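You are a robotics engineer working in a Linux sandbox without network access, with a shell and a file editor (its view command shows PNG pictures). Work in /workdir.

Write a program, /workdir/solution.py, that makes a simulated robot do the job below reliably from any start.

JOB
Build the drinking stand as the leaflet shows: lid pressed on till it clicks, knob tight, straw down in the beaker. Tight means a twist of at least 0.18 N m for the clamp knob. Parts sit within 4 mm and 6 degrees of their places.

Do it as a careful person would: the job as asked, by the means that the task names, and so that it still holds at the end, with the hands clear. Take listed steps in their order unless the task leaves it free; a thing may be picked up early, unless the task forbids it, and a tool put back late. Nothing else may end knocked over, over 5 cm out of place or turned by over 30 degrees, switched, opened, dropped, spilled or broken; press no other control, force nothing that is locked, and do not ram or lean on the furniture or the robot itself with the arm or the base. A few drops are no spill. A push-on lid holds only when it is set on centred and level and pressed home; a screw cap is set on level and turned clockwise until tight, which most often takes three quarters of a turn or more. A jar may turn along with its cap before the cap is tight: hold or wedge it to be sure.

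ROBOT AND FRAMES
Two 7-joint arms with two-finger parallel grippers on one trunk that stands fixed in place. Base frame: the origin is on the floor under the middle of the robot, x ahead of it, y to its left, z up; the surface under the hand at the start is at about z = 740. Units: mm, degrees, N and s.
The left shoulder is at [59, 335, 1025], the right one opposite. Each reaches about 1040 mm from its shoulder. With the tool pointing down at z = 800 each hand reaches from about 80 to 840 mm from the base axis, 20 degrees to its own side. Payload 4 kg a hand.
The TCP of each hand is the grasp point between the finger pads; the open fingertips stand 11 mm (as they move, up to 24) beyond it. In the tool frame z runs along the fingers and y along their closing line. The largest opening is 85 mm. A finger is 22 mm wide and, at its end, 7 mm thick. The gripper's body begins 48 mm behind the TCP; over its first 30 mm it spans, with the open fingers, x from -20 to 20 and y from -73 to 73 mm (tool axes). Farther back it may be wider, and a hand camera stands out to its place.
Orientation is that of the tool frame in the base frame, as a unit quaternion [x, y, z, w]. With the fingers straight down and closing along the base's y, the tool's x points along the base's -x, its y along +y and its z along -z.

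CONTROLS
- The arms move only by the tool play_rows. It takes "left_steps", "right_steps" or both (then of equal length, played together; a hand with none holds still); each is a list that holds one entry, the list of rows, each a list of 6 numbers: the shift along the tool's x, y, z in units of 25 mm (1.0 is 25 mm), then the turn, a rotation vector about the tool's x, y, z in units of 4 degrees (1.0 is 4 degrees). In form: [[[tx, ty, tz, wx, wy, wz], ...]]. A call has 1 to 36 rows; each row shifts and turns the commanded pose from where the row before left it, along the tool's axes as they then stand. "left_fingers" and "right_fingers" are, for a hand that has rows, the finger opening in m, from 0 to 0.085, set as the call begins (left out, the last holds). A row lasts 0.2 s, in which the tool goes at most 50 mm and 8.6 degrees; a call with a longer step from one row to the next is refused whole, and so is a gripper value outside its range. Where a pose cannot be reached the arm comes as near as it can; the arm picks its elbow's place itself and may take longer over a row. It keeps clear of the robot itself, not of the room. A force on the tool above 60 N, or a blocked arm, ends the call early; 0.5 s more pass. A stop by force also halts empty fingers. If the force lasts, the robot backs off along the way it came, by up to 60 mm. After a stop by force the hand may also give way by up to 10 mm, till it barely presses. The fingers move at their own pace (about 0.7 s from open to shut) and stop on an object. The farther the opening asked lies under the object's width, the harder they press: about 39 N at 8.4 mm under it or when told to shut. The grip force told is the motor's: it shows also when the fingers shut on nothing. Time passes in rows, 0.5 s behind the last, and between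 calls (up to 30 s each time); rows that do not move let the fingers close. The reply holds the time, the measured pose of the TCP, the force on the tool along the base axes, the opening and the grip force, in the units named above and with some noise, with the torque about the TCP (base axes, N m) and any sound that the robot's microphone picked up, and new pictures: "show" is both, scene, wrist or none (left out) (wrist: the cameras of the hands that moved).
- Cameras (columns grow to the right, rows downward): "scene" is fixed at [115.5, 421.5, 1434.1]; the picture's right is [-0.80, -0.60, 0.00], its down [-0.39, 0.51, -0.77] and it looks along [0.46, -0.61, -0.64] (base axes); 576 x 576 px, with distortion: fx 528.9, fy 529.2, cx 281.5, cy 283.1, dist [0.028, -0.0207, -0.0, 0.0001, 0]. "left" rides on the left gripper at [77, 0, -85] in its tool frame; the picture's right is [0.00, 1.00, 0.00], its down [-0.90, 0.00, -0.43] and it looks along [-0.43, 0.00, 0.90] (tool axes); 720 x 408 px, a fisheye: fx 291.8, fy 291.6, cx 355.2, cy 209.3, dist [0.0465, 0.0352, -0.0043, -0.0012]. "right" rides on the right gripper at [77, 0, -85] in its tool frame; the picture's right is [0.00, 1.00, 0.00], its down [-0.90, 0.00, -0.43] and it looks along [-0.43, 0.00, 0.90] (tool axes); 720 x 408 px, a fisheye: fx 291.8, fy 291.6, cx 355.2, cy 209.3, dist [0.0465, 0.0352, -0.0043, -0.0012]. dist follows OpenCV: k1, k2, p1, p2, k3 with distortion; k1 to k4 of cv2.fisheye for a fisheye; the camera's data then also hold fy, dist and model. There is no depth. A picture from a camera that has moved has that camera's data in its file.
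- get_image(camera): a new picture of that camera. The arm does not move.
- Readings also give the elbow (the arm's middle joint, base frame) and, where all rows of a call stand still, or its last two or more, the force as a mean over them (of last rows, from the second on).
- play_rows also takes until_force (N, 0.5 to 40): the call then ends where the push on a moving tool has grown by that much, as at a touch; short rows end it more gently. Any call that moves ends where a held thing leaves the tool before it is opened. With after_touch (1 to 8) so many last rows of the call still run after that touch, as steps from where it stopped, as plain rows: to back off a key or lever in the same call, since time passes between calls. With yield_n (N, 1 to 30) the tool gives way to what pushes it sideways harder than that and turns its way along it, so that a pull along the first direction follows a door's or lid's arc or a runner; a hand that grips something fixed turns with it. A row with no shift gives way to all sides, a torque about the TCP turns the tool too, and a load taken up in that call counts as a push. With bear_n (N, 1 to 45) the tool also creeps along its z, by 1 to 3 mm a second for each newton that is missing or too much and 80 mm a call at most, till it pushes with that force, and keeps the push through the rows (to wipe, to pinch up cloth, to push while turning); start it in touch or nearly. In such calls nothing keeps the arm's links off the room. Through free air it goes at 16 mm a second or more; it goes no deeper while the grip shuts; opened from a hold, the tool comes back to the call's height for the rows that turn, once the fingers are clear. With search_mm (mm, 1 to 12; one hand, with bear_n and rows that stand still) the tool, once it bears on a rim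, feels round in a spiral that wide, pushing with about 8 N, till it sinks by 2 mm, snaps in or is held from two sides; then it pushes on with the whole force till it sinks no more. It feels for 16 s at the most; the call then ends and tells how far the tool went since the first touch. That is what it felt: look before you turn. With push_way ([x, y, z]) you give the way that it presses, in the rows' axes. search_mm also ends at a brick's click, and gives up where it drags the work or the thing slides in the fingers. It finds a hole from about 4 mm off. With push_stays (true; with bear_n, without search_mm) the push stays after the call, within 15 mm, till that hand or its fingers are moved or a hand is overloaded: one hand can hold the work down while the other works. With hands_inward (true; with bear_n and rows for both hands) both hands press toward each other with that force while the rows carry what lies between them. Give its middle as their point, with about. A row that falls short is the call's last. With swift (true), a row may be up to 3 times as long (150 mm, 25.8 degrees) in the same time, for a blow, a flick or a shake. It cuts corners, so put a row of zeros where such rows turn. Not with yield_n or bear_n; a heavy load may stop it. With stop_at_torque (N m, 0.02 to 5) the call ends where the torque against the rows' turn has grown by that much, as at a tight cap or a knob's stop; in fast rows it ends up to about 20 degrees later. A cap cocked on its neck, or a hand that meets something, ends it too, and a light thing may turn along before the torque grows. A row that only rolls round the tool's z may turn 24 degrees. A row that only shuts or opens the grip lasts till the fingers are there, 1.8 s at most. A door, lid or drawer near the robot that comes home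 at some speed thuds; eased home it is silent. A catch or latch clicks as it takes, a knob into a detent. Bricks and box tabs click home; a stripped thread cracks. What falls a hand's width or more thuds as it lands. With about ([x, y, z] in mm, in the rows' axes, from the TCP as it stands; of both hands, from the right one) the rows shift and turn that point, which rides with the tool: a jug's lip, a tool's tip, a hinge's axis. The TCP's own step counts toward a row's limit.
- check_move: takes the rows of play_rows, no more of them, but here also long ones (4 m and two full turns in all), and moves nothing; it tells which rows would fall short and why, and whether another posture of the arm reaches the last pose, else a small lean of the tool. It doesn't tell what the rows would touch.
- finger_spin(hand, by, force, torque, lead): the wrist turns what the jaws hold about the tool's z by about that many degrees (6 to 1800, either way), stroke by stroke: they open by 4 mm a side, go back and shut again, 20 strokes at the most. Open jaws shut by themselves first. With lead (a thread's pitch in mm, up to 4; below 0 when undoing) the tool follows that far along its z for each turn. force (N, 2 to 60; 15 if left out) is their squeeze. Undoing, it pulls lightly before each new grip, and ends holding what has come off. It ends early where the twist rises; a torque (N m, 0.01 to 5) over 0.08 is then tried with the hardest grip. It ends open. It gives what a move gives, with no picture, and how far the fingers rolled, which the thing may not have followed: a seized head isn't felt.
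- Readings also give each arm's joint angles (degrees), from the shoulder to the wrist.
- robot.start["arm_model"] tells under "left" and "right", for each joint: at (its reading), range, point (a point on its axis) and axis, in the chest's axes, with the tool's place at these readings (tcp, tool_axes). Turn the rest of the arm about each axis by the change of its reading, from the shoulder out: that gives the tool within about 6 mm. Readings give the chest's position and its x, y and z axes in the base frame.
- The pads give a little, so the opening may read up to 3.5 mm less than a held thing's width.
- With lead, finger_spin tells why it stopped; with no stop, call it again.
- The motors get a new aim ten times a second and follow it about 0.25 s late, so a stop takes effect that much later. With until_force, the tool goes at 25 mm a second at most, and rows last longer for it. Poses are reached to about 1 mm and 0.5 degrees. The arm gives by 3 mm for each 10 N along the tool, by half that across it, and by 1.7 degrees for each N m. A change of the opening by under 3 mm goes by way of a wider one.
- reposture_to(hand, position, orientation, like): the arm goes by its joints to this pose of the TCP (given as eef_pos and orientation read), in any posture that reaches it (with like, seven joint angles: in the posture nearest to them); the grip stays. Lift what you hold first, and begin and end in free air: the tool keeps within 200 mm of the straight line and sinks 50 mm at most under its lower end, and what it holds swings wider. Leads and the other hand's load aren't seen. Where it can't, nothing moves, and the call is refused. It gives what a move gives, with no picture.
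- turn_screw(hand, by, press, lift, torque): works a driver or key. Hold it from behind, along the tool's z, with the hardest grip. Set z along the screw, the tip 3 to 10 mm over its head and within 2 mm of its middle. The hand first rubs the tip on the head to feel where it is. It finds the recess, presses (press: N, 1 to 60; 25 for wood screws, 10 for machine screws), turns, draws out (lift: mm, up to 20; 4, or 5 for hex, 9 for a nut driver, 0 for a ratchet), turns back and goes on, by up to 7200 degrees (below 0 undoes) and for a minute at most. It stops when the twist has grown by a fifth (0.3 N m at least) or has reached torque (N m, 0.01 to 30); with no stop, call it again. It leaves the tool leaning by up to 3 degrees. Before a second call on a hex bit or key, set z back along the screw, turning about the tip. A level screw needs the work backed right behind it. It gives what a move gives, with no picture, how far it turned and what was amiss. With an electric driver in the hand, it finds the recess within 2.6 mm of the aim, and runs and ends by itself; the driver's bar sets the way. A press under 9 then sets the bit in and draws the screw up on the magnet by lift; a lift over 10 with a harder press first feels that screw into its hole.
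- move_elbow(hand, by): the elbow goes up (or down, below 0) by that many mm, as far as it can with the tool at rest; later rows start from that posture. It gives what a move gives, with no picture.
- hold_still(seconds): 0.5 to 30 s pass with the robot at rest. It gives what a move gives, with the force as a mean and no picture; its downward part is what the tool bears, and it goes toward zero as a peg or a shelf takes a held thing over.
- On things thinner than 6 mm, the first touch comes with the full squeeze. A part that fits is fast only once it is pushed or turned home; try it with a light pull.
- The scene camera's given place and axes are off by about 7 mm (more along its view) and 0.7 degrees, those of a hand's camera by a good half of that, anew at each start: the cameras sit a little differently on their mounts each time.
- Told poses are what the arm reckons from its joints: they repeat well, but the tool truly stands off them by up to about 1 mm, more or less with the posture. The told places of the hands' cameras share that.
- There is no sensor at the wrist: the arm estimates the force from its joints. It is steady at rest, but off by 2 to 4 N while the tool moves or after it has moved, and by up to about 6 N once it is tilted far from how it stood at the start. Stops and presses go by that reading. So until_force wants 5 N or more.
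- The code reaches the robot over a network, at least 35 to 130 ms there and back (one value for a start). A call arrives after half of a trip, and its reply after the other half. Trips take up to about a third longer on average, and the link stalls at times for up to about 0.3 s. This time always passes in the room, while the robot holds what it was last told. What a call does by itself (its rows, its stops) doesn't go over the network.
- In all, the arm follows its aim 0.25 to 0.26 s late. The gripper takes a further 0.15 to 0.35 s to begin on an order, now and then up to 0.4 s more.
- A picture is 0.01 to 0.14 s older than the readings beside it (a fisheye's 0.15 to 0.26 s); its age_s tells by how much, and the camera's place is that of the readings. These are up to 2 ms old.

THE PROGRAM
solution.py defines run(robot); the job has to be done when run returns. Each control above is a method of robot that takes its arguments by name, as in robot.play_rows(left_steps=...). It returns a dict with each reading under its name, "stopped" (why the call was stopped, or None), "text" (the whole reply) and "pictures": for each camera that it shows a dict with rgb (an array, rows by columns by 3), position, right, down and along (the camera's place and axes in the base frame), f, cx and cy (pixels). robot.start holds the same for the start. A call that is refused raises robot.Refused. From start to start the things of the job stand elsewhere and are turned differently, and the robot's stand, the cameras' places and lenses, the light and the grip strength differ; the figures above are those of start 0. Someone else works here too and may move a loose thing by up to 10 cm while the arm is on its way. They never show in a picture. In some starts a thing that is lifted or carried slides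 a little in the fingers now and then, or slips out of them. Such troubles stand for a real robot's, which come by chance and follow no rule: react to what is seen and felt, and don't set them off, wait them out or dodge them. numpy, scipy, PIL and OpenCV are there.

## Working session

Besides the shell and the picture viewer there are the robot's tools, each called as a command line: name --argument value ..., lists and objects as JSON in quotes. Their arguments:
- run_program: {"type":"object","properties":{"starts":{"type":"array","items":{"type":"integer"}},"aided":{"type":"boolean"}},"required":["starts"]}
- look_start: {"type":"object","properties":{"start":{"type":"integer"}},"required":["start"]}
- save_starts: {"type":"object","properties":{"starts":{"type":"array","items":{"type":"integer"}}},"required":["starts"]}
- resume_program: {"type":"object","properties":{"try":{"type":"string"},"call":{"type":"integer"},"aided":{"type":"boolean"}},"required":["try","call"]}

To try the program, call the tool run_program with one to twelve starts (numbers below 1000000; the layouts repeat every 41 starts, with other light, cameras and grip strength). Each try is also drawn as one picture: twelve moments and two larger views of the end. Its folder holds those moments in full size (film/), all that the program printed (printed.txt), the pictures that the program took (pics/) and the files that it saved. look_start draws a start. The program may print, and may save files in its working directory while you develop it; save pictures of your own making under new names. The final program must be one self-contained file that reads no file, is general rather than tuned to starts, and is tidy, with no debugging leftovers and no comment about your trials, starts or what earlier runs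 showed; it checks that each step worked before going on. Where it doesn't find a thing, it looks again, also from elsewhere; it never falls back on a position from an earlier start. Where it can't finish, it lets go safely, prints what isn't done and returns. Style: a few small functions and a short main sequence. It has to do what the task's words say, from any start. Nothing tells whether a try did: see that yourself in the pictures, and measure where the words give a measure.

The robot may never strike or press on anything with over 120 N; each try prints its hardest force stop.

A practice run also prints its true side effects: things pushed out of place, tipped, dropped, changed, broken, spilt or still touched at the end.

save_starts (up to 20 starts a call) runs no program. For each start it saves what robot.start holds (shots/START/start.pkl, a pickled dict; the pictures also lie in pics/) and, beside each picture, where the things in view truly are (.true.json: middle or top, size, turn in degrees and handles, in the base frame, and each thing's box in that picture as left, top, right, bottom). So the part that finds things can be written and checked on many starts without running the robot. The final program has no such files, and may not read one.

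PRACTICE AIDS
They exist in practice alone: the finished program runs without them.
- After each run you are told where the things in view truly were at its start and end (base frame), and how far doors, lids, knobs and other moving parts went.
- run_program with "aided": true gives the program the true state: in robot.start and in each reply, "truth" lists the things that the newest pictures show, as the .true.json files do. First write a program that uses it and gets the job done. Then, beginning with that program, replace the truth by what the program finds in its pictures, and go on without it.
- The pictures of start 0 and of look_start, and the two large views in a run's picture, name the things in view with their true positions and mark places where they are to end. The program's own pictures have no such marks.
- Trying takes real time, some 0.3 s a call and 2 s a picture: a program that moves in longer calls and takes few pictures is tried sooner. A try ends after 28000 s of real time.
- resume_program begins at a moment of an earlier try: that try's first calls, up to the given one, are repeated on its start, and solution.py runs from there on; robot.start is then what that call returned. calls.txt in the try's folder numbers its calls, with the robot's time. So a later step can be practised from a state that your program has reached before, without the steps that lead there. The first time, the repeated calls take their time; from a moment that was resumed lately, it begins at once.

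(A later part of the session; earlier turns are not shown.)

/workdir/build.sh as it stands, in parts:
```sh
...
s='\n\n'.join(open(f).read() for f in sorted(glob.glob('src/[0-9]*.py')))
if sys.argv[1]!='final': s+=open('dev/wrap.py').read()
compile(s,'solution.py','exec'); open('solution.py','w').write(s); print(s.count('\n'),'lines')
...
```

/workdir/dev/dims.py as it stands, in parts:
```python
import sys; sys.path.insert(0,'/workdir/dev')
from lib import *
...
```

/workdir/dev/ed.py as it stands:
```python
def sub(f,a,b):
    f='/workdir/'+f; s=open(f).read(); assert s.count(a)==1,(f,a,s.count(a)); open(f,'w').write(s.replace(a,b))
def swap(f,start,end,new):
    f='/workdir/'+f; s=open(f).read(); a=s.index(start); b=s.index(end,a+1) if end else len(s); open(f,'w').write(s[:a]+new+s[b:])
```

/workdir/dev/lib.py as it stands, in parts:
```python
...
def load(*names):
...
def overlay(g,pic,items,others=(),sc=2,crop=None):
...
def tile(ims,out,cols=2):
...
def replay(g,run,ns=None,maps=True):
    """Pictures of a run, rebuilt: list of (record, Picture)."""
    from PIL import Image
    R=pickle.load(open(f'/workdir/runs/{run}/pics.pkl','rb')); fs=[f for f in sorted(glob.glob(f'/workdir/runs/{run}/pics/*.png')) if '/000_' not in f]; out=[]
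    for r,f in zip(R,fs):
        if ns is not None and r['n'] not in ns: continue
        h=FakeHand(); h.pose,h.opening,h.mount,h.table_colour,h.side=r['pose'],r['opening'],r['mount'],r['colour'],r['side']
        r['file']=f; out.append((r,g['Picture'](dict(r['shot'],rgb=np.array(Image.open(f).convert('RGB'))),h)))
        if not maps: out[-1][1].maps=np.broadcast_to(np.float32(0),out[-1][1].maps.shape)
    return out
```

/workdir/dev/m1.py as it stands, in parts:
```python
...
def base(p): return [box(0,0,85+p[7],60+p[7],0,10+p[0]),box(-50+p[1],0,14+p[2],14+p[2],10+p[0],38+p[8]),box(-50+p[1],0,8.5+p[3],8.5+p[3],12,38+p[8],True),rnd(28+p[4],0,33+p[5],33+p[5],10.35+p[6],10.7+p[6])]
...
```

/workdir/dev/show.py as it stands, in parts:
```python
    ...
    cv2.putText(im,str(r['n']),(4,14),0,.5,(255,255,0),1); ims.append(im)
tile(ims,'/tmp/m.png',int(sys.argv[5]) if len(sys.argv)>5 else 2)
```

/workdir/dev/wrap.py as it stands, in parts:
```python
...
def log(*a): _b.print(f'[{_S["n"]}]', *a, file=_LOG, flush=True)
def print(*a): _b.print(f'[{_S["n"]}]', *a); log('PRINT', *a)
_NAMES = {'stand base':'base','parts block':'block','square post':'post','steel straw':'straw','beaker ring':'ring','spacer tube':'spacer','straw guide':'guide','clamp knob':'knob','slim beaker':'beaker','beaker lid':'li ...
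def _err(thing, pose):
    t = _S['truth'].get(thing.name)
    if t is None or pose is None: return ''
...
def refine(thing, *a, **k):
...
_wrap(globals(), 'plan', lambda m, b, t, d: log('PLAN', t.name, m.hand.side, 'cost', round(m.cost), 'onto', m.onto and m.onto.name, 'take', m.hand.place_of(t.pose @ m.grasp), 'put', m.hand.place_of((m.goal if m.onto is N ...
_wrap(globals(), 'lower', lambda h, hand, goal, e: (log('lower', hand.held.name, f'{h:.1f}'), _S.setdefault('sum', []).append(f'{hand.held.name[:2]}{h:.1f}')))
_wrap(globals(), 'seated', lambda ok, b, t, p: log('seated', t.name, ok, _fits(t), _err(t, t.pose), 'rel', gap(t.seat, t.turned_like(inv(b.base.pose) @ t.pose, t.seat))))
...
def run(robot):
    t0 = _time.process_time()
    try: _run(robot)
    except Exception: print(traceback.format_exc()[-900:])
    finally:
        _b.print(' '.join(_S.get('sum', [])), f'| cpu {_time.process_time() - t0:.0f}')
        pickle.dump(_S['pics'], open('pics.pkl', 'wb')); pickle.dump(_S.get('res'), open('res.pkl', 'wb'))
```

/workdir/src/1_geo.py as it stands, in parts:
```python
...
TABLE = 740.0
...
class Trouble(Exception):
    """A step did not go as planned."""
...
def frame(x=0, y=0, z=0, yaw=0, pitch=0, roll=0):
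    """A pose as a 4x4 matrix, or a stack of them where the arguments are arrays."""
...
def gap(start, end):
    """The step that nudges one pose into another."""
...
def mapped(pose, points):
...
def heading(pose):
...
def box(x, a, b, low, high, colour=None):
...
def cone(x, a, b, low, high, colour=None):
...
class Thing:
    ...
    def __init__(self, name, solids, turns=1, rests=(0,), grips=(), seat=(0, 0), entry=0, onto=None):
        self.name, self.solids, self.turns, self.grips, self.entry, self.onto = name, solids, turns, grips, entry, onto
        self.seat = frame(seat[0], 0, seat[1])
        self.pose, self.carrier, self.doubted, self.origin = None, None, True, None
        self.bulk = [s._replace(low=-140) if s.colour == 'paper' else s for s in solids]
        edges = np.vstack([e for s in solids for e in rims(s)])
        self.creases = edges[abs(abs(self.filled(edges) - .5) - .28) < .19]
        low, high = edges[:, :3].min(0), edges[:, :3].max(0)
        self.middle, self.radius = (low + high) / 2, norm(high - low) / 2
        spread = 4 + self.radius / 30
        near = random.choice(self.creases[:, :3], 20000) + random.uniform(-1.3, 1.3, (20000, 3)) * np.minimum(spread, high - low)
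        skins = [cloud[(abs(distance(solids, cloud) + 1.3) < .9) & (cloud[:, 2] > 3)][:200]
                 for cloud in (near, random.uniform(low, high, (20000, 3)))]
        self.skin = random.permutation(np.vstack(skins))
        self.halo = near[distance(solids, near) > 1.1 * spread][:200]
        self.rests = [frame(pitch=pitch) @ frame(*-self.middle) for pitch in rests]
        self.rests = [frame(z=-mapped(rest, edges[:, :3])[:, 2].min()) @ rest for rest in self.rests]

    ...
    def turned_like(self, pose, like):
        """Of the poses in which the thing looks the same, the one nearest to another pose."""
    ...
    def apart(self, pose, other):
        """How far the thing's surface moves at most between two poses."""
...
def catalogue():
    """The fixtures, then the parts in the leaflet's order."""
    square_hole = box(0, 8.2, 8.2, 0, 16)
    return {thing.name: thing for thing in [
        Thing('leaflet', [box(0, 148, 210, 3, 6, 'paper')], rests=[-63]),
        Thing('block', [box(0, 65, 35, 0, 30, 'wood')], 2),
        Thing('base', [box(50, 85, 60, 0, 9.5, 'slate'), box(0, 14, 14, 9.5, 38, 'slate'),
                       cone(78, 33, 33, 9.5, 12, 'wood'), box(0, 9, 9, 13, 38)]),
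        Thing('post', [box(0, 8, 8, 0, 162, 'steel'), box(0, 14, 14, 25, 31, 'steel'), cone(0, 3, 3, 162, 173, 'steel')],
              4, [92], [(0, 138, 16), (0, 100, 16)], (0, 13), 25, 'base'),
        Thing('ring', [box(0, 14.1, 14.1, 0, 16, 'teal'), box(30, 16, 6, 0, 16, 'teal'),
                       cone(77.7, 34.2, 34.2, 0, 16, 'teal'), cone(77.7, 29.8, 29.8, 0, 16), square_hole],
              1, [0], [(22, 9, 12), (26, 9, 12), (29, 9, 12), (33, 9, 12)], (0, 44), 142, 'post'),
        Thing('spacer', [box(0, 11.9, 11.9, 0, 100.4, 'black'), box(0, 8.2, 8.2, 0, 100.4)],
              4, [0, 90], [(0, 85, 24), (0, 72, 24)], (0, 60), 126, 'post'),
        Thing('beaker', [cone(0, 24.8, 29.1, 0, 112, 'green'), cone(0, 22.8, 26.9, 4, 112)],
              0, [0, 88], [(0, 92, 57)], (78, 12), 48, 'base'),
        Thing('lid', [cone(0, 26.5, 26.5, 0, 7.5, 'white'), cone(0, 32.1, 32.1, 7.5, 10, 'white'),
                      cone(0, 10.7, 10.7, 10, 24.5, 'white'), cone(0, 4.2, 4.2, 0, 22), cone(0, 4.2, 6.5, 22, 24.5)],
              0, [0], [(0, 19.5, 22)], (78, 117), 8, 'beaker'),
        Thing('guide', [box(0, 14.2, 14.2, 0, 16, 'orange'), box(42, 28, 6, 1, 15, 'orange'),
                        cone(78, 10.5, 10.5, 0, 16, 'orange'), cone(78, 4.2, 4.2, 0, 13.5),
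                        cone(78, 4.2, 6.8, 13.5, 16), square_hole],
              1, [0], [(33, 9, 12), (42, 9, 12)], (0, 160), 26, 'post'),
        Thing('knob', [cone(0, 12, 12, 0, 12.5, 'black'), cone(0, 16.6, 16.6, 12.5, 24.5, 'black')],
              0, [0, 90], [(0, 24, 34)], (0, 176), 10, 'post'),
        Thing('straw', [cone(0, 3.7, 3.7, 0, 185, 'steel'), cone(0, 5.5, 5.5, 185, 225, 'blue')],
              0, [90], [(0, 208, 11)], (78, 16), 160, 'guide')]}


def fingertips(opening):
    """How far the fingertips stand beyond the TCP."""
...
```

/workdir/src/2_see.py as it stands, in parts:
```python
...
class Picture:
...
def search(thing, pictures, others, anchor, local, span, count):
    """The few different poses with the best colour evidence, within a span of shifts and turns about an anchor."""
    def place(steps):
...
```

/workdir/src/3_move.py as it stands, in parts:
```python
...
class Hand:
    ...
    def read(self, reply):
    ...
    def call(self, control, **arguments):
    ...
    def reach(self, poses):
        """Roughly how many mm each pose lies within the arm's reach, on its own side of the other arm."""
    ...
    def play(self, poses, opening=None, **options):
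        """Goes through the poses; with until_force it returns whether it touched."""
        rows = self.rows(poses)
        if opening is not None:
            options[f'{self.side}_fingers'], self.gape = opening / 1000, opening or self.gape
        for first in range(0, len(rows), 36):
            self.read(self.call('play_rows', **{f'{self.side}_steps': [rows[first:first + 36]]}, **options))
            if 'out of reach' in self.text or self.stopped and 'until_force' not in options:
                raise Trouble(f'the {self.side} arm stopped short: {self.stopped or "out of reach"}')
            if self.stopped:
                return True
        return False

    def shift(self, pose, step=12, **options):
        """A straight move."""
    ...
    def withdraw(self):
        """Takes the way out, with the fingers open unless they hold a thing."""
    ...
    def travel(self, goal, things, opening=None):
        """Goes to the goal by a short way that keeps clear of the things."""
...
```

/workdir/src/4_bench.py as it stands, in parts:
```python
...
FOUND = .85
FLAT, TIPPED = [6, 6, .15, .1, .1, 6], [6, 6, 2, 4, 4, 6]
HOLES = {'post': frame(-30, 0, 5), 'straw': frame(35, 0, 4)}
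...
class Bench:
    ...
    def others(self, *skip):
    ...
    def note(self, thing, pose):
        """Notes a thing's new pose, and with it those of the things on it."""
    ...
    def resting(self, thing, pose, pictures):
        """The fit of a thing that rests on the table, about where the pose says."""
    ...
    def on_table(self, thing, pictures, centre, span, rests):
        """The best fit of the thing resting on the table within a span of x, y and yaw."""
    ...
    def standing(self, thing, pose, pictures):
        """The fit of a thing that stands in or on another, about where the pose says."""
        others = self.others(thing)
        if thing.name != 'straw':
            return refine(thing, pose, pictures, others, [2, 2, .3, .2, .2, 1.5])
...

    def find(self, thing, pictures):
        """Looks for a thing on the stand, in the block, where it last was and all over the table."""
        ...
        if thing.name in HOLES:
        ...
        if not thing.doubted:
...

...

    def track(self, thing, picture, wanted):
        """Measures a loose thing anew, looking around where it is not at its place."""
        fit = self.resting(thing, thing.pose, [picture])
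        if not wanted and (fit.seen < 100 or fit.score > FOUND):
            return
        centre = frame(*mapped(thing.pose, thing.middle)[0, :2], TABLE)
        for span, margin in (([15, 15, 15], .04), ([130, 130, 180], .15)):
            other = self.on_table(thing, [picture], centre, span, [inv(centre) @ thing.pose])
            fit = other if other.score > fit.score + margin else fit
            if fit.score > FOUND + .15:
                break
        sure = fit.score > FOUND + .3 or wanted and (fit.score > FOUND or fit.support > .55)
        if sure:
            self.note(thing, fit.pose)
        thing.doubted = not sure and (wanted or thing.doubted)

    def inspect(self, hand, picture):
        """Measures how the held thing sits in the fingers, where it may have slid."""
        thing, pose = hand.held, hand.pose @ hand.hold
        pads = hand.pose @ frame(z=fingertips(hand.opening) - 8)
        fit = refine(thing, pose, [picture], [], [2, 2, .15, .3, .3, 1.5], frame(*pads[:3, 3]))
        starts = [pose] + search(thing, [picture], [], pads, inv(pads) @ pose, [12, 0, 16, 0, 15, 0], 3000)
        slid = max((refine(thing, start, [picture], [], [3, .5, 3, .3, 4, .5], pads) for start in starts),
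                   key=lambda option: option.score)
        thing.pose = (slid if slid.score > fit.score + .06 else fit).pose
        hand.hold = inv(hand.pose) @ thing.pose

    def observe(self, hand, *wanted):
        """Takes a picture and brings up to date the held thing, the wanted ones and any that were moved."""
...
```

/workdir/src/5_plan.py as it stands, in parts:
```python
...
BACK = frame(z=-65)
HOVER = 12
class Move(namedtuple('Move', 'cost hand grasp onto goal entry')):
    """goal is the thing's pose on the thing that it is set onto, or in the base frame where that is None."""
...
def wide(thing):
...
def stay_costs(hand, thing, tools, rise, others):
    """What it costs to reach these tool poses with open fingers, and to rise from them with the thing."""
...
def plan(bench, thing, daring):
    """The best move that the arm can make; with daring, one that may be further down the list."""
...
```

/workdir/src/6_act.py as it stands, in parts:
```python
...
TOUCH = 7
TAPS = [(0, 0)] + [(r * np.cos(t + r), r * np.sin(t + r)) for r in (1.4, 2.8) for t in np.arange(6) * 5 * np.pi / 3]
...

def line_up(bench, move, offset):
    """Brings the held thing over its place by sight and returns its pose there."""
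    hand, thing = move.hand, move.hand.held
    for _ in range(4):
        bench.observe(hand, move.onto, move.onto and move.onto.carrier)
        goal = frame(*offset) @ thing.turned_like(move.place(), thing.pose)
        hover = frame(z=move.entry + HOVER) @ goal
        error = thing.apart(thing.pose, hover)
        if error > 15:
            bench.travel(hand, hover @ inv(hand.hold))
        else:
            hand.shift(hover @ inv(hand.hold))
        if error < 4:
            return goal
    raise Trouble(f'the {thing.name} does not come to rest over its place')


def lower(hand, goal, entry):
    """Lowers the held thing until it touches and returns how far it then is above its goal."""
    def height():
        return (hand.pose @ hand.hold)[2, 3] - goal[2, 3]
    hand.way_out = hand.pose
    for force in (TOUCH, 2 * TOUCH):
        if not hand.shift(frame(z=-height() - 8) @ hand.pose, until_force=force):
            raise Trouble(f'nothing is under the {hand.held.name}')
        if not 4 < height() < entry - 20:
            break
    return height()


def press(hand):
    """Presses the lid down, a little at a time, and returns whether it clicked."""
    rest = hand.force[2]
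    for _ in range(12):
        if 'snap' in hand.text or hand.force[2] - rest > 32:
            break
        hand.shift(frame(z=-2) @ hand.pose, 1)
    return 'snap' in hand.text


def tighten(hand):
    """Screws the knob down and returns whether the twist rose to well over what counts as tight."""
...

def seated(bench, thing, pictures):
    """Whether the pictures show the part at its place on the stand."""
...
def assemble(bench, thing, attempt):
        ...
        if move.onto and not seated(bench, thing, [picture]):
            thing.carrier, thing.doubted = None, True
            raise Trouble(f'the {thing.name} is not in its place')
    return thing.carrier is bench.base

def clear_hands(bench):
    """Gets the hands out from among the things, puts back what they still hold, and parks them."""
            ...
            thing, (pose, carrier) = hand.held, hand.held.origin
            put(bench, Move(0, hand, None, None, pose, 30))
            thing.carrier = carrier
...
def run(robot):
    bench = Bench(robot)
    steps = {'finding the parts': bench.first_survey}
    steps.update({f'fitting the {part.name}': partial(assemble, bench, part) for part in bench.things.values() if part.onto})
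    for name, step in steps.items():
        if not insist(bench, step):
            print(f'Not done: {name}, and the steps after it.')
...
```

```bash
cd /workdir; python3 - <<'E'
import sys; sys.path.insert(0,'/workdir/dev')
from ed import *
f='src/1_geo.py'
sub(f,"box(50, 85, 60, 0, 9.5, 'slate')","box(50.2, 84.5, 59.5, 0, 9.5, 'slate')")
sub(f,"cone(78, 33, 33, 9.5, 12, 'wood')","cone(78, 32.8, 32.8, 9.5, 12, 'wood')")
sub(f,"box(0, 65, 35, 0, 30, 'wood')","box(0, 65, 35, 0, 29.7, 'wood')")
sub(f,"[box(0, 8, 8, 0, 162, 'steel'), box(0, 14, 14, 25, 31, 'steel'), cone(0, 3, 3, 162, 173, 'steel')],","[box(0, 7.9, 7.9, 0, 161.4, 'steel'), box(0, 14, 14, 25, 30.6, 'steel'),\n                       cone(0, 2.8, 2.8, 161.4, 172.4, 'steel')],")
sub(f,"[box(0, 11.9, 11.9, 0, 100.4, 'black'), box(0, 8.2, 8.2, 0, 100.4)]","[box(0, 12, 12, 0, 100, 'black'), box(0, 8.2, 8.2, 0, 100)]")
sub(f,"cone(77.7, 34.2, 34.2, 0, 16, 'teal'), cone(77.7, 29.8, 29.8, 0, 16)","cone(77.8, 34.1, 34.1, 0, 16, 'teal'), cone(77.8, 29.8, 29.8, 0, 16)")
sub(f,"cone(78, 10.5, 10.5, 0, 16, 'orange')","cone(78, 10.7, 10.7, 0, 16, 'orange')")
sub(f,"[cone(0, 3.7, 3.7, 0, 185, 'steel'), cone(0, 5.5, 5.5, 185, 225, 'blue')],","[cone(0, 3.5, 3.5, 0, 186, 'steel'), cone(0, 5.4, 5.4, 186, 207, 'blue'),\n                        cone(0, 5.4, 4.2, 207, 223.5, 'blue'), cone(0, 2.7, 2.7, 220, 223.5)],")
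sub(f,"(0, 176), 10, 'post')","(0, 182), 6, 'post')")
sub(f,"self.pose, self.carrier, self.doubted, self.origin = None, None, True, None","self.pose, self.carrier, self.doubted, self.origin = None, None, True, None")

f='src/4_bench.py'
sub(f,"FLAT, TIPPED = [6, 6, .15, .1, .1, 6]","FLAT, TIPPED = [6, 6, .01, .01, .01, 6]")
swap(f,"        if thing.name != 'straw':","    def find(",'''        if thing.name == 'straw':
            leaning = search(thing, pictures, [], pose, np.eye(4), [1.5, 1.5, 0, 3, 3, 0], 1500)[0]
            return refine(thing, leaning, pictures, others, [1.5, 1.5, .01, 1, 1, 1], pose)
        droop = 2 if thing.turns == 1 else .01
        fit = refine(thing, pose, pictures, others, [.4, .4, .01, .01, droop, 1], pose)
        return fit._replace(pose=frame(*fit.pose[:2, 3], pose[2, 3], heading(fit.pose)))

''')
swap(f,"    def track(","    def observe(",'''    def track(self, thing, picture, wanted):
        """Measures a loose thing anew, looking around where it is not at its place."""
        fit = self.resting(thing, thing.pose, [picture])
        if not wanted and (fit.seen < 100 or fit.score > FOUND):
            return
        centre = frame(*mapped(thing.pose, thing.middle)[0, :2], TABLE)
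        for span, margin in (([15, 15, 15], .06), ([130, 130, 180], .3)):
            if fit.score < FOUND + .4 - margin:
                other = self.on_table(thing, [picture], centre, span, [inv(centre) @ thing.pose])
                fit = other if other.score > max(fit.score, FOUND) + margin else fit
        sure = fit.score > FOUND or wanted and fit.support > .55
        if sure:
            self.note(thing, fit.pose)
        thing.doubted = not sure and (wanted or thing.doubted)

    def inspect(self, hand, picture):
        """Measures how the held thing sits in the fingers, where it may have slid."""
        thing, pose = hand.held, hand.pose @ hand.hold
        pads = hand.pose @ frame(z=fingertips(hand.opening) - 8)
        fit = refine(thing, pose, [picture], [], [2, 2, .02, .3, .3, 1.5], frame(*pads[:3, 3]))
        starts = [pose] + search(thing, [picture], [], pads, inv(pads) @ pose, [12, 0, 16, 0, 22, 0], 4000)
        slides = [refine(thing, start, [picture], [], [3, .5, 3, .3, 4, .5], pads) for start in starts]
        thing.pose = max([fit._replace(score=fit.score + .07), *slides],
                         key=lambda option: option.score - thing.apart(option.pose, pose) / 300).pose
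        hand.hold = inv(hand.pose) @ thing.pose

''')

f='src/6_act.py'
swap(f,"def line_up","def seated",'''def line_up(bench, move, offset):
    """Brings the held thing over its place by sight and returns its pose there."""
    hand, thing, rise = move.hand, move.hand.held, move.entry + HOVER
    for _ in range(4):
        bench.observe(hand, move.onto, move.onto and move.onto.carrier)
        goal = frame(*offset) @ thing.turned_like(move.place(), thing.pose)
        tool = goal @ inv(hand.hold)
        if move.onto and thing.apart(hand.hold, inv(move.grasp)) > 5:
            if stay_costs(hand, thing, tool[None], rise, bench.others(thing))[0] == np.inf:
                raise Trouble(f'the {thing.name} has slid too far in the fingers')
        error = gap(hand.pose, frame(z=rise) @ tool)
        if norm(error * [1, 1, .4, 1, 1, 1]) > 15:
            bench.travel(hand, frame(z=rise) @ tool)
        else:
            hand.shift(frame(z=rise) @ tool)
        if norm(error) < 5:
            return goal
    raise Trouble(f'the {thing.name} does not come to rest over its place')


def lower(hand, goal, entry, beyond):
    """Lowers the held thing until it touches and returns how far it then is above its goal."""
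    def height():
        return (hand.pose @ hand.hold)[2, 3] - goal[2, 3]
    hand.way_out, tool = hand.pose, goal @ inv(hand.hold)
    for force in (TOUCH, 2 * TOUCH):
        if not hand.play(frame(z=np.r_[np.arange(height() - 4, -beyond, -12), -beyond]) @ tool, until_force=force):
            raise Trouble(f'nothing is under the {hand.held.name}')
        if not 4 < height() < entry - 20:
            break
        tool = frame(z=-height()) @ hand.pose
    return height()


def press(hand):
    """Presses the lid down, a little at a time, and returns whether it clicked."""
    rest = hand.force[2]
    for _ in range(12):
        if 'snap' in hand.text or hand.force[2] - rest > 32:
            break
        hand.shift(frame(z=-2) @ hand.pose, 1)
    return 'snap' in hand.text


def put(bench, move):
    """Sets the held thing in its place, feeling around for the way in where it does not go at once."""
    hand, thing = move.hand, move.hand.held
    above = frame(z=move.entry + HOVER + np.array([20, 0])) @ move.place() @ inv(hand.hold)
    bench.travel(hand, above[0] if hand.reach(above[0]) > 10 else above[1])
    for offset in TAPS:
        goal = line_up(bench, move, offset)
        height = lower(hand, goal, move.entry, 8 if move.onto else 30)
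        if press(hand) if move.onto and thing.name == 'lid' else height < min(4.5, .45 * move.entry):
            thing.pose, hand.held, hand.way_out = goal, None, hand.pose @ BACK
            return hand.withdraw()
        hand.withdraw()
    bench.base.doubted = True
    raise Trouble(f'the {thing.name} does not go in')


''')
sub(f,"            thing.carrier, thing.doubted = None, True\n","            thing.pose, thing.carrier, thing.doubted = None, None, True\n")
sub(f,"def clear_hands",'''def tighten(bench, attempt):
    """Screws the knob down and returns whether the twist rose to well over what counts as tight."""
    knob = bench.things['knob']
    _, hand, grasp, *_ = plan(bench, knob, 4 * attempt)
    bench.travel(hand, knob.pose @ grasp @ BACK, wide(knob))
    bench.observe(hand, bench.base)
    hand.way_out = hand.pose
    for depth in (0, 1.5, 3, 4.5, 6, 6, 6, 6):
        if hand.shift(knob.pose @ grasp @ frame(z=depth), until_force=2 * TOUCH):
            raise Trouble('the hand met something at the knob')
        hand.read(hand.call('finger_spin', hand=hand.side, by=720, force=15, torque=.35, lead=1.0))
        if hand.stopped:
            break
    return 'torque' in (hand.stopped or '')


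def clear_hands''')
sub(f,"""    steps = {'finding the parts': bench.first_survey}
    steps.update({f'fitting the {part.name}': partial(assemble, bench, part) for part in bench.things.values() if part.onto})
    for name, step in steps.items():
""","""    parts = [(f'fitting the {part.name}', partial(assemble, bench, part)) for part in bench.things.values() if part.onto]
    steps = [('finding the parts', bench.first_survey), *parts[:-1], ('tightening the knob', partial(tighten, bench)), parts[-1]]
    for name, step in steps:
""")
sub(f,"Move(0, hand, None, None, pose, 30)","Move(0, hand, inv(hand.hold), None, pose, 30)")
f='src/3_move.py'
sub(f,"""raise Trouble(f'the {self.side} arm stopped short: {self.stopped or "out of reach"}')""","raise Trouble(f'the {self.side} arm stopped short')")
f='dev/wrap.py'
sub(f,"lambda h, hand, goal, e:","lambda h, hand, goal, *e:")
sub(f,"_b.print(' '.join(_S.get('sum', [])),","_b.print(' '.join(_S.get('sum', []))[:400],")
sub(f,"def print(*a): _b.print(f'[{_S[\"n\"]}]', *a); log('PRINT', *a)","""def print(*a):
    log('PRINT', *a); _S['said'] = _S.get('said', 0) + 1
    if _S['said'] < 7: _b.print(f'[{_S["n"]}]', *a)
    if _S['said'] > 7 and not str(a[0]).startswith('Traceback'): raise KeyError('too many troubles')""")
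sub(f,"except Exception: print(traceback.format_exc()[-900:])","except KeyError as e: _b.print(repr(e))\n    except Exception: _b.print(traceback.format_exc()[-900:])")
E
cat > dev/reinspect.py <<'E'
import sys; sys.path.insert(0,'/workdir/dev')
from lib import *
np.set_printoptions(precision=1)
g=load(); globals().update(g); C=catalogue()
class B(Bench):
    def __init__(s): s.things=C
for run in sys.argv[1:]:
    R=pickle.load(open(f'/workdir/runs/{run}/pics.pkl','rb')); ns=[b['n'] for a,b in zip(R,R[1:]) if b['held'] and not a['held']][:9]; out=[]
    for r,p in replay(g,run,ns):
        h=p.hand; h.held=t=C[r['held']]; h.hold=r['hold']; B().inspect(h,p)
        out.append(f"{r['n']} {t.name} slid {t.apart(t.pose,r['pose']@r['hold']):.1f} {mapped(t.pose,t.middle)[0]-r['truth'][t.name]['centre']}")
    print(run,' | '.join(out))
E
python3 dev/reinspect.py 017_start3 018_start{0,1,2,4}; ./build.sh
```

```text
017_start3 74 post slid 1.0 [ 0.4 -2.6 -1.5] | 97 ring slid 1.4 [ 0.2 -0.3  0.1] | 153 ring slid 1.6 [ 0.5 -0.7  0. ] | 175 spacer slid 0.9 [ 0.1 -0.9  0.2] | 231 spacer slid 0.6 [ 0.1 -0.9 -0.2] | 344 spacer slid 0.6 [ 0.5 -0.7  0.7] | 369 beaker slid 1.2 [ 0.7 -0.8 -0.1] | 392 lid slid 2.4 [-0.2 -0.9  1.4] | 420 guide slid 1.1 [-0.1 -0.3 -0.9]
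018_start0 77 post slid 0.5 [-0.8 -0.5 -0.6] | 102 ring slid 1.9 [-0.3 -0.6  0.2] | 127 spacer slid 0.6 [-0.8 -0.2 -0.5] | 152 beaker slid 0.4 [0.3 0.4 0.1] | 177 lid slid 0.5 [-0.9 -0.6 -0.8] | 202 guide slid 1.9 [-0.2 -0.6 -0.4] | 227 knob slid 0.0 [-0.6  0.2 -0.3] | 345 knob slid 0.4 [-0.6 -0.  -0.6] | 374 straw slid 0.6 [-1.5 -1.4 -1.4]
018_start1 75 post slid 1.3 [ 1.  -1.3 -1.9] | 100 ring slid 1.0 [0.2 1.  0.1] | 126 ring slid 29.8 [ 0.5 -0.1 -0.3] | 297 ring slid 1.3 [0.2 0.3 0.5] | 330 spacer slid 1.5 [ 1.1 -0.1 -0.7] | 355 beaker slid 0.4 [ 0.1  0.7 -0.2] | 380 lid slid 0.8 [-1.   0.2 -0.7] | 410 guide slid 0.5 [-0.1 -0.6  2.2] | 436 knob slid 0.2 [-0.2  0.5  0.6]
018_start2 77 post slid 1.9 [-0.  -1.2 -0.7] | 102 ring slid 0.6 [ 0.4 -2.3 -0.1] | 267 spacer slid 0.9 [ 0.6 -0.5  0.1] | 292 beaker slid 1.0 [ 0.3  1.  -0.1] | 331 lid slid 0.6 [ 0.4 -0.2  0.9] | 356 guide slid 2.4 [-0.4 -0.   1.3] | 406 knob slid 1.6 [-0.3 -0.9 -0.7] | 435 straw slid 2.7 [-1.3 -3.5 -1.7]
018_start4 99 post slid 86.4 [-39.9  -1.1 -11.7] | 128 ring slid 0.8 [-1.3  0.  -0.1] | 156 ring slid 0.7 [-0.2 -0.8 -0.5] | 181 spacer slid 3.8 [-3.2  1.7 -0.8] | 206 beaker slid 0.7 [-1.4 -0.3 -0.4] | 231 lid slid 1.2 [ 0.3  0.8 -0.9] | 256 guide slid 3.1 [-1.7 -1.4 -0.4] | 281 knob slid 0.2 [ 0.   0.3 -0.4] | 402 knob slid 26.8 [  8.3  13.8 -19.9]
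1132 lines
```

```bash
cd /workdir; dev/L 018_start4 99 99; dev/L 018_start4 181 181;  dev/L 018_start4 402 402; cat > /tmp/i.py <<'E'
import sys; sys.path.insert(0,'/workdir/dev')
from lib import *
g=load(); globals().update(g); C=catalogue()
class B(Bench):
    def __init__(s): s.things=C
_r=g['refine']
def rf(t,pose,*a):
    f=_r(t,pose,*a); print('   ',f'{f.score:.2f} {f.support:.2f} n{f.seen}',gap(P0,f.pose)); return f
g['refine']=rf; ims=[]
for r,p in replay(g,sys.argv[1],[int(x) for x in sys.argv[2].split(',')]):
    h=p.hand; h.held=t=C[r['held']]; h.hold=r['hold']; P0=h.pose@h.hold; print(r['n'],t.name); B().inspect(h,p)
    ims+=[overlay(g,p,[(t,T)],sc=3,crop=(280,130,430,340)) for T in (P0,t.pose)]
tile(ims,'/tmp/m.png',4)
E
python3 /tmp/i.py 018_start4 99,402
```

```text
[99] see post held 1.17/0.62 1.16/0.60 0.95/0.32 n134 ERR [ 0.1 -1.7 -1.1] yaw 0.4 tilt1 slid 1.4
[99] see base 1.29/0.80 1.25/0.76 n371 ERR [-0.4 -1.3 -0.8] yaw -0.1 
[181] see spacer held 1.36/0.75 1.37/0.75 0.97/0.32 n116 ERR [-0.9 -0.8 -0.6] yaw 0.8 slid 1.4
[181] see post 0.56/0.62 n77 ERR [-0.5 -0.3 -1.2] yaw -0.2 
[181] see base 1.13/0.75 0.50/0.21 0.37/0.12 0.49/0.17 n159 ERR [-0.7 -0.8 -1.4] yaw -0.2 
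[402] see knob held 1.13/0.48 1.12/0.48 1.03/0.41 n51 ERR [ 0.2 -1. -0.7] tilt1 slid 1.2
[402] see post 1.01/0.65 n77 ERR [ 0.1 -1. -1.6] yaw -0.8 
[402] see base 1.16/0.72 0.72/0.28 n254 ERR [-0.1 -1.4 -2. ] yaw -0.0 
99 post
    0.01 0.01 n139 [ 0.64 -0.01 -0.   -0.    0.01 -0.04]
    0.02 0.01 n139 [-0.12 -0.   -0.24 -0.    0.14 -0.  ]
    0.12 0.06 n97 [-73.     0.34  16.34   0.04  26.77  -0.36]
    0.45 0.37 n117 [-84.48  -0.63   7.49  -0.13  33.11  -0.08]
    0.12 0.05 n86 [-62.6    0.25  30.19  -0.02  26.55  -0.3 ]
402 knob
    -0.05 0.07 n56 [-1.07 -0.67  0.    0.01 -0.01 -0.  ]
    -0.05 0.07 n56 [-0.   -0.03  0.65  1.36 -0.83 -0.01]
    0.61 0.18 n73 [  9.08  15.06 -19.     6.25  -3.81  -0.05]
```

View /tmp/m.png

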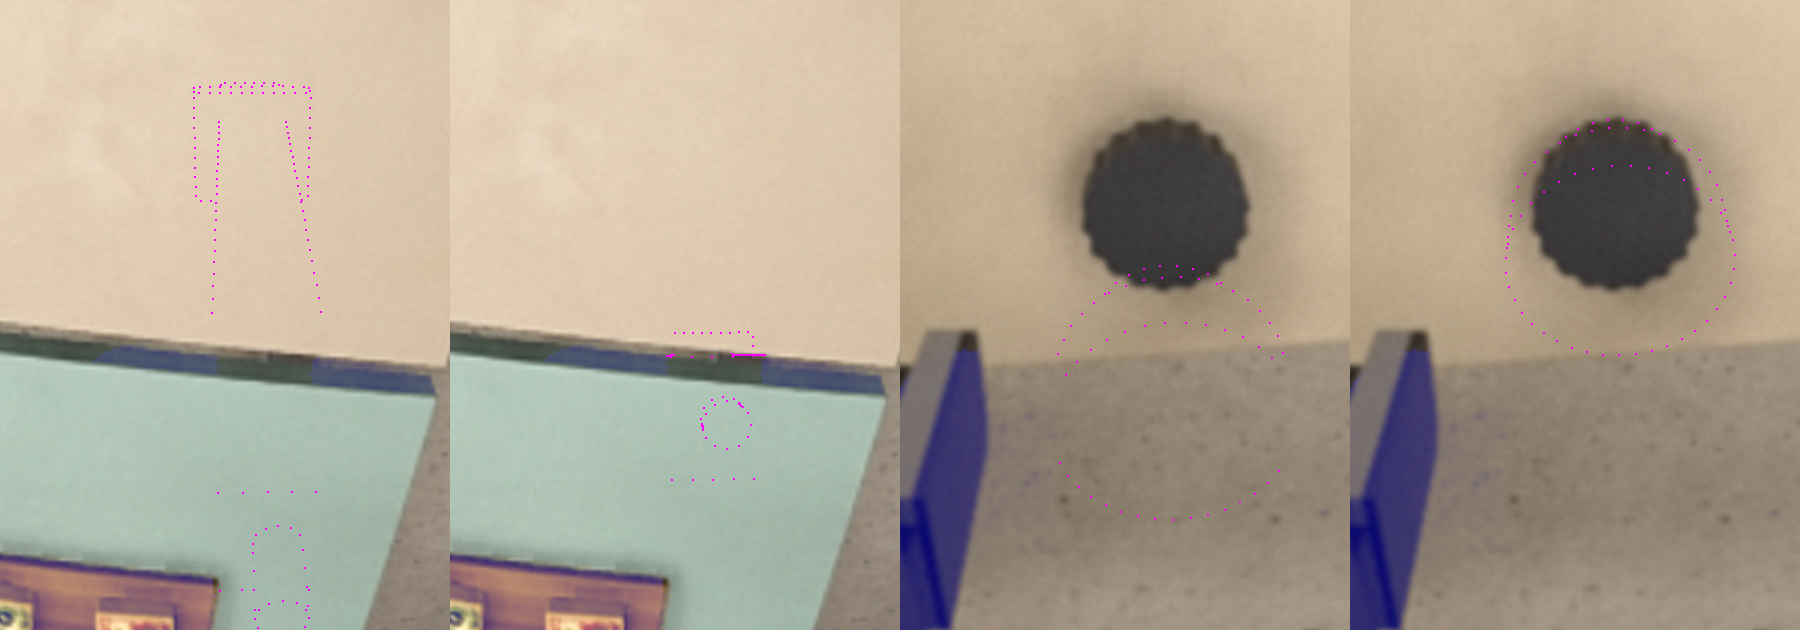

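```bash
cd /workdir; ls runs/018_start4/pics/*.png | wc -l; ls runs/018_start4/pics/*.png | sed -n '4,6p;20,24p'; python3 - <<'E'
import sys,pickle; sys.path.insert(0,'/workdir/dev')
from ed import *
print(len(pickle.load(open('/workdir/runs/018_start4/pics.pkl','rb'))))
sub('dev/lib.py',"sorted(glob.glob(f'/workdir/runs/{run}/pics/*.png'))","sorted(glob.glob(f'/workdir/runs/{run}/pics/*.png'),key=lambda f:int(os.path.basename(f).split('_')[0]))")
E
python3 dev/reinspect.py 018_start4; du -sh runs; df -h /workdir | tail -1
```

```text
273
runs/018_start4/pics/008_left.png
runs/018_start4/pics/013_left.png
runs/018_start4/pics/018_left.png
runs/018_start4/pics/093_left.png
runs/018_start4/pics/098_left.png
runs/018_start4/pics/1006_right.png
runs/018_start4/pics/1018_left.png
runs/018_start4/pics/1022_left.png
270
018_start4 99 post slid 1.7 [-0.4 -1.7 -1.4] | 128 ring slid 1.6 [ 0.  -1.   0.1] | 156 ring slid 1.2 [-1.2  0.  -0.6] | 181 spacer slid 1.2 [-0.9 -0.5 -0.8] | 206 beaker slid 1.2 [-0.1 -1.7 -0.4] | 231 lid slid 1.1 [ 0.  -1.3 -0.9] | 256 guide slid 0.4 [-0.2  0.1 -0.4] | 281 knob slid 1.0 [-0.1 -0.6 -0.4] | 402 knob slid 1.2 [ 0.2 -1.  -0.7]
567M	runs
/dev/vda        252G  2.1G   80G   3% /
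```

run_program --starts '[0,1,2,4]' --aided true

```text
start 0: the program ran to its end; ended at 603 s after 332 calls; force stops 0; side effects: none; picture: runs/019_start0/film.png
truly, at the start (base frame, mm): square post middle [503.0, -294.0, 831.0], turned -66.0 degrees; beaker ring middle [421.0, 22.0, 748.0], turned 82.0 degrees; spacer tube middle [593.0, 42.0, 790.0], turned -64.0 degrees; slim beaker middle [595.0, 109.0, 796.0], turned 5.0 degrees; straw guide middle [693.0, -42.0, 748.0], turned 100.0 degrees; steel straw middle [530.0, -356.0, 857.0], turned -66.0 degrees; beaker lid middle [525.0, 200.0, 752.0], turned 89.0 degrees; clamp knob middle [411.0, -212.0, 752.0], turned -178.0 degrees; parts block middle [515.0, -321.0, 755.0], turned -66.0 degrees; stand base middle [560.0, -140.0, 759.0], turned -90.0 degrees
truly, at the end (base frame, mm): square post middle [560.0, -90.0, 839.0], turned -92.0 degrees; beaker ring middle [559.0, -139.0, 792.0], turned -91.0 degrees; spacer tube middle [560.0, -90.0, 850.0], turned -91.0 degrees; slim beaker middle [560.0, -169.0, 808.0], turned -16.0 degrees; straw guide middle [559.0, -127.0, 907.0], turned -92.0 degrees; steel straw middle [530.0, -356.0, 857.0], turned -66.0 degrees; beaker lid middle [560.0, -169.0, 870.0], turned 96.0 degrees; clamp knob middle [560.0, -90.0, 930.0], turned -172.0 degrees; stand base middle [560.0, -140.0, 759.0], turned -90.0 degrees; parts block middle [515.0, -321.0, 755.0], turned -66.0 degrees; leaflet middle [861.0, -18.0, 873.0], turned -89.0 degrees
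[96] Trouble: the hand met something at the ring.
[302] Trouble: the right arm stopped short.
[304] Trouble: the right arm stopped short.
[309] Trouble: the right arm stopped short.
[314] Trouble: the right arm stopped short.
[325] Trouble: the right arm stopped short.
KeyError('too many troubles')
po0.3 ri0.2 sp-0.1 be-0.6 li1.7 gu-0.5 kn0.1 | cpu 35

start 1: the program ran to its end; ended at 461 s after 355 calls; force stops 0; side effects: none; picture: runs/019_start1/film.png
truly, at the start (base frame, mm): square post middle [509.0, -208.0, 831.0], turned -75.0 degrees; beaker ring middle [404.0, 115.0, 748.0], turned -4.0 degrees; spacer tube middle [535.0, 92.0, 790.0], turned -117.0 degrees; slim beaker middle [659.0, 229.0, 796.0], turned 79.0 degrees; straw guide middle [649.0, 4.0, 748.0], turned 63.0 degrees; steel straw middle [526.0, -274.0, 857.0], turned -75.0 degrees; beaker lid middle [397.0, 222.0, 752.0], turned 66.0 degrees; clamp knob middle [341.0, -200.0, 752.0], turned 67.0 degrees; parts block middle [517.0, -237.0, 755.0], turned -75.0 degrees; stand base middle [510.0, -40.0, 759.0], turned -90.0 degrees; leaflet middle [819.0, -7.0, 873.0], turned -91.0 degrees
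truly, at the end (base frame, mm): square post middle [624.0, -79.0, 757.0], turned -84.0 degrees; beaker ring middle [404.0, 115.0, 748.0], turned -4.0 degrees; spacer tube middle [535.0, 92.0, 790.0], turned -117.0 degrees; slim beaker middle [659.0, 229.0, 796.0], turned 79.0 degrees; straw guide middle [649.0, 4.0, 748.0], turned 63.0 degrees; steel straw middle [523.0, -272.0, 857.0], turned -75.0 degrees; beaker lid middle [390.0, 272.0, 752.0], turned 67.0 degrees; clamp knob middle [341.0, -200.0, 752.0], turned 67.0 degrees; parts block middle [517.0, -237.0, 755.0], turned -75.0 degrees
[148] Trouble: the post does not go in.
[218] Trouble: the post does not go in.
[326] Trouble: the post slipped out.
[354] Trouble: no way to bring the post to the stand.
[355] Trouble: no way to bring the post to the stand.
[355] Trouble: no way to bring the post to the stand.
KeyError('too many troubles')
po33.0 po32.6 po18.8 po18.5 po18.4 po18.7 po18.7 po18.8 po19.2 po19.2 po18.5 po18.0 po19.0 po18.5 po18.3 po21.4 po20.4 po20.7 po20.7 po20.6 po20.8 po20.4 po20.4 po20.0 po19.5 po20.0 po19.8 po19.9 po20.0 po19.3 po19.4 po19.5 po19.8 po20.1 po19.9 po19.9 po19.4 po3.1 | cpu 41

start 2: the program ran to its end; ended at 695 s after 326 calls; force stops 0; side effects: none; picture: runs/019_start2/film.png
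truly, at the start (base frame, mm): square post middle [584.0, -366.0, 831.0], turned -60.0 degrees; beaker ring middle [362.0, 50.0, 748.0], turned -21.0 degrees; spacer tube middle [540.0, 14.0, 790.0], turned -88.0 degrees; slim beaker middle [396.0, 291.0, 796.0], turned -158.0 degrees; straw guide middle [338.0, -205.0, 748.0], turned -50.0 degrees; steel straw middle [617.0, -426.0, 857.0], turned -60.0 degrees; beaker lid middle [374.0, 191.0, 752.0], turned -106.0 degrees; clamp knob middle [352.0, -589.0, 752.0], turned -35.0 degrees; parts block middle [599.0, -392.0, 755.0], turned -60.0 degrees; stand base middle [510.0, -140.0, 759.0], turned -90.0 degrees; leaflet middle [829.0, -207.0, 873.0], turned -85.0 degrees
truly, at the end (base frame, mm): square post middle [510.0, -90.0, 839.0], turned 90.0 degrees; beaker ring middle [510.0, -139.0, 792.0], turned -90.0 degrees; spacer tube middle [511.0, -90.0, 850.0], turned -90.0 degrees; slim beaker middle [509.0, -168.0, 808.0], turned -148.0 degrees; straw guide middle [510.0, -127.0, 908.0], turned -90.0 degrees; steel straw middle [509.0, -168.0, 868.0], turned 0.0 degrees; beaker lid middle [509.0, -168.0, 870.0], turned -119.0 degrees; clamp knob middle [510.0, -90.0, 928.0], turned -20.0 degrees; parts block middle [599.0, -392.0, 755.0], turned -60.0 degrees
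[268] Trouble: the right arm stopped short.
[270] Trouble: the right arm stopped short.
[275] Trouble: the right arm stopped short.
po0.3 ri0.2 sp0.0 be0.2 li3.8 gu0.1 kn0.2 st157.6 st0.3 | cpu 33

start 4: the program ran to its end; ended at 909 s after 457 calls; force stops 0; side effects: none; picture: runs/019_start4/film.png
truly, at the start (base frame, mm): square post middle [684.0, -369.0, 831.0], turned -113.0 degrees; beaker ring middle [613.0, 107.0, 748.0], turned -153.0 degrees; spacer tube middle [592.0, -73.0, 790.0], turned -91.0 degrees; slim beaker middle [753.0, 142.0, 796.0], turned 144.0 degrees; straw guide middle [468.0, -318.0, 748.0], turned -180.0 degrees; steel straw middle [656.0, -431.0, 857.0], turned -113.0 degrees; beaker lid middle [488.0, -25.0, 752.0], turned -151.0 degrees; clamp knob middle [406.0, -554.0, 752.0], turned 174.0 degrees; stand base middle [610.0, -190.0, 759.0], turned -90.0 degrees; parts block middle [672.0, -396.0, 755.0], turned -113.0 degrees
truly, at the end (base frame, mm): square post middle [610.0, -140.0, 839.0], turned -179.0 degrees; beaker ring middle [611.0, -189.0, 792.0], turned -89.0 degrees; spacer tube middle [610.0, -140.0, 850.0], turned 91.0 degrees; slim beaker middle [610.0, -219.0, 808.0], turned 139.0 degrees; straw guide middle [611.0, -177.0, 908.0], turned -89.0 degrees; steel straw middle [611.0, -218.0, 868.0], turned -90.0 degrees; beaker lid middle [610.0, -219.0, 870.0], turned 177.0 degrees; clamp knob middle [610.0, -140.0, 928.0], turned 176.0 degrees; tomato pizza slice middle [520.0, 670.0, 763.0], turned -87.0 degrees
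[125] Trouble: the ring is not where it was.
[342] Trouble: the right arm stopped short.
[344] Trouble: the right arm stopped short.
[360] Trouble: the right arm stopped short.
[362] Trouble: the right arm stopped short.
[367] Trouble: the right arm stopped short.
po0.3 ri1.1 ri-0.1 sp-0.8 be0.2 li2.3 gu0.0 kn-0.2 st-0.1 st157.7 st157.7 st0.0 | cpu 45
```

```bash
cd /workdir; dev/L 019_start0 86 97 reposture; dev/L 019_start0 290 315 "" 230; echo; dev/L 019_start1 60 98 "reposture"
```

```text
[86] see base 1.25/0.80 n308 ERR [-0.6 -1.1 -0. ] yaw 0.2 
[86] seated post True 1.04/0.72 n163 ERR [-0.8 -1.2 0.2] yaw 0.4 rel [ 0.3 -0.1 -0. 0. 0. 0.3]
[90] PLAN ring right cost 30 onto post take [419.3 10. 767.8 -97.7 -30. -0. ] put [ 559.5 -128.1 811.8 -269.6 -30. 0. ]
[93] at right [423. 42. 823. -98. -30. -0.] J [ 40. 67. -39. 54. 43. 100. 9.] tw 11
[94] see ring 1.45/0.75 n328 ERR [-0.8 -0.5 -0. ] yaw 0.4 
[96] play_rows right [419.3 17.2 781.5] op 34.0 F [0.7, -0.2, 1.0] TOUCH []
[96] PRINT Trouble: the hand met something at the ring.
[290] at right [ 559. -90. 1020. -120. -0. 0.] J [ 4. 43. -49. 61. 31. 88. 14.] tw 14
[291] see base 1.13/0.74 0.73/0.29 n272 ERR [-0.2 -0.4 -0. ] yaw 0.3 
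[291] seated knob True 1.33/0.62 n67 ERR [-0.7 -0.6 0.2] rel [ 0.4 -0.2 -0. 0. 0. 0. ]
[294] reposture_to right [ 349.4 -470.2 1100.1] op 56.0 F [0.0, 1.2, -1.5] []
[295] PLAN knob right cost 2 onto post take [ 559.3 -90.5 954.5 -120.3 0. 0. ] put [ 559.1 -90.7 954.5 -120.3 0. 0. ]
[298] at right [ 558. -89. 1020. -120. 0. -0.] J [ 3. 43. -51. 61. 32. 88. 14.] tw 14
[299] see base 1.22/0.76 n275 ERR [-0.1 -0.5 -0. ] yaw 0.3 
[301] finger_spin right [560.1 -90.5 952.6] op 49.1 F [1.4, -0.9, -2.6] ['fingers rolled: 720.0', 'strokes: 5']
[302] play_rows right [559.2 -91.2 952. ] op 49.1 F [1.5, 0.1, -0.4] ['right hand out of reach, approached as far as the arm can: row 20 (row 20: joint 6, 7 at its end (1 is at the shoulder); short by 1.0 mm and 4.0 degrees)']
[302] PRINT Trouble: the right arm stopped short.
[304] play_rows right [558.4 -92.2 952.3] op 56.0 F [2.1, -1.2, -0.4] ['right hand out of reach, approached as far as the arm can: row 1 (row 1: joint 6, 7 at its end (1 is at the shoulder); short by 3.0 mm and 4.0 degrees)']
[304] PRINT Trouble: the right arm stopped short.
[305] check right hand would fall short: row 1 (row 1: joint 6, 7 at its end (1 is at the shoulder); short by 22.0 mm and 0.0 degrees; another posture of the arm reaches the last pose)
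[306] check right hand would fall short: row 1, 2 (row 1: joint 6, 7 at its end (1 is at the shoulder); short by 64.0 mm and 0.0 degrees; another posture of the arm reaches the last pose)
[307] check right hand would fall short: row 1 (row 1: joint 6, 7 at its end (1 is at the shoulder); short by 38.0 mm and 1.0 degrees; another posture of the arm reaches the last pose)
[308] check right hand would fall short: row 1 (row 1: joint 6, 7 at its end (1 is at the shoulder); short by 34.0 mm and 2.0 degrees; another posture of the arm reaches the last pose)
[309] play_rows right [557.1 -93.6 965.6] op 56.0 F [1.8, 0.5, -0.6] ['right hand out of reach, approached as far as the arm can: row 2 (row 2: joint 6, 7 at its end (1 is at the shoulder); short by 11.0 mm and 0.0 degrees)']
[309] PRINT Trouble: the right arm stopped short.
[310] check right hand would fall short: row 1 (row 1: joint 6, 7 at its end (1 is at the shoulder); short by 11.0 mm and 1.0 degrees; another posture of the arm reaches the last pose)
[311] check right hand would fall short: row 1, 2 (row 1: joint 6, 7 at its end (1 is at the shoulder); short by 39.0 mm and 4.0 degrees; another posture of the arm reaches the last pose)
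[312] check right hand would fall short: row 1, 2, 3 (row 1: joint 6, 7 at its end (1 is at the shoulder); short by 44.0 mm and 2.0 degrees; another posture of the arm reaches the last pose)
[313] check right hand would fall short: row 2 (row 2: joint 6, 7 at its end (1 is at the shoulder); short by 98.0 mm and 8.0 degrees; another posture of the arm reaches the last pose)
[314] play_rows right [556.8 -95.6 977.3] op 56.0 F [2.4, 0.4, -0.5] ['right hand out of reach, approached as far as the arm can: row 2 (row 2: joint 6, 7 at its end (1 is at the shoulder); short by 12.0 mm and 0.0 degrees)']
[314] PRINT Trouble: the right arm stopped short.

[60] PLAN post right cost 3 onto base take [ 510.2 -208.2 892.7 -75.3 0. 0. ] put [510.9 9.7 900.7 -90. -0. 0. ]
[63] at right [ 510. -207. 957. -75. 0. -0.] J [-21. 41. -65. 88. 38. 75. 57.] tw 60
[64] see post 1.11/0.70 n164 ERR [ 1.2 -0.2 0.2] yaw 0.2 
[64] see block 1.48/0.76 n173 ERR [ 0.7 -0.1 -0.2] yaw -0.3 
[67] at right [ 511. -208. 892. -74. -0. 0.] J [-20. 45. -61. 94. 43. 66. 54.] tw 59
[68] see post 1.04/0.69 n164 ERR [ 1.3 -0. 0.2] yaw -0.2 
[68] see block 1.41/0.71 n157 ERR [ 0.8 -0.1 -0.2] yaw -0.4 
[74] at right [511. 9. 956. -90. 0. 0.] J [ 13. 49. -55. 67. 38. 82. 28.] tw 31
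[75] see post held 0.76/0.37 0.75/0.36 0.88/0.33 n140 ERR [ 1.7 -0.1 32.8] yaw -0.2 slid 0.4
[75] see base 1.14/0.75 0.80/0.31 n301 ERR [ 0.9 -0.5 -0. ] yaw -0.1 
[77] at right [510. 9. 937. -90. -0. 0.] J [ 13. 50. -54. 68. 39. 80. 27.] tw 30
[78] see post held 0.78/0.33 0.81/0.35 0.82/0.24 n139 ERR [ 1. 1.2 32.2] yaw -0.6 slid 1.4
[78] see base 1.11/0.77 0.70/0.25 n277 ERR [ 0.8 -1.2 -0. ] yaw -0.1 
[80] play_rows right [510.5 7.8 932.9] op 16.0 F [0.4, 0.6, 0.5] TOUCH []
[80] lower post 33.0
[82] at right [510. 5. 937. -90. 0. 0.] J [ 12. 50. -54. 69. 39. 79. 28.] tw 31
[83] see post held 0.79/0.34 0.85/0.39 0.84/0.24 n138 ERR [ 1.1 0.9 32.5] yaw -0.8 tilt2 slid 2.0
[83] see base 1.07/0.74 0.75/0.28 n281 ERR [ 0.9 -0.5 -0. ] yaw -0.1 
[85] play_rows right [511.2 9. 932.5] op 16.0 F [0.1, 0.4, 0.3] TOUCH []
[85] lower post 32.6
[87] at right [510. 7. 938. -89. -1. -0.] J [ 13. 50. -53. 68. 38. 80. 29.] tw 31
[88] see post held 0.78/0.31 0.84/0.38 0.95/0.37 n140 ERR [0.8 4.7 8.7] yaw -1.3 tilt1 slid 28.9
[88] see base 1.07/0.73 0.75/0.29 n294 ERR [ 1.1 -0.8 -0. ] yaw -0.2 
[91] at right [512. -9. 959. -89. 8. -0.] J [ 3. 47. -58. 74. 35. 73. 32.] tw 35
[92] see post held 0.89/0.36 1.05/0.47 1.10/0.47 n153 ERR [ 1. 0.9 -5.9] yaw -0.9 tilt7 slid 18.9
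[92] see base 1.15/0.79 0.78/0.32 n296 ERR [ 1.1 -0.1 -0. ] yaw 0.0 
[94] at right [513. -7. 974. -90. 10. -0.] J [ 1. 46. -60. 74. 33. 72. 33.] tw 36
[95] see post held 1.07/0.47 1.08/0.48 1.01/0.42 n162 ERR [ 1.1 1.6 -6.2] yaw -0.3 tilt9 slid 0.5
[95] see base 1.06/0.75 0.71/0.35 n267 ERR [ 1. 0.5 -0. ] yaw -0.0 
[97] play_rows right [513. -5.5 956. ] op 16.0 F [0.6, -0.3, 1.2] TOUCH []
[97] lower post 18.8
```

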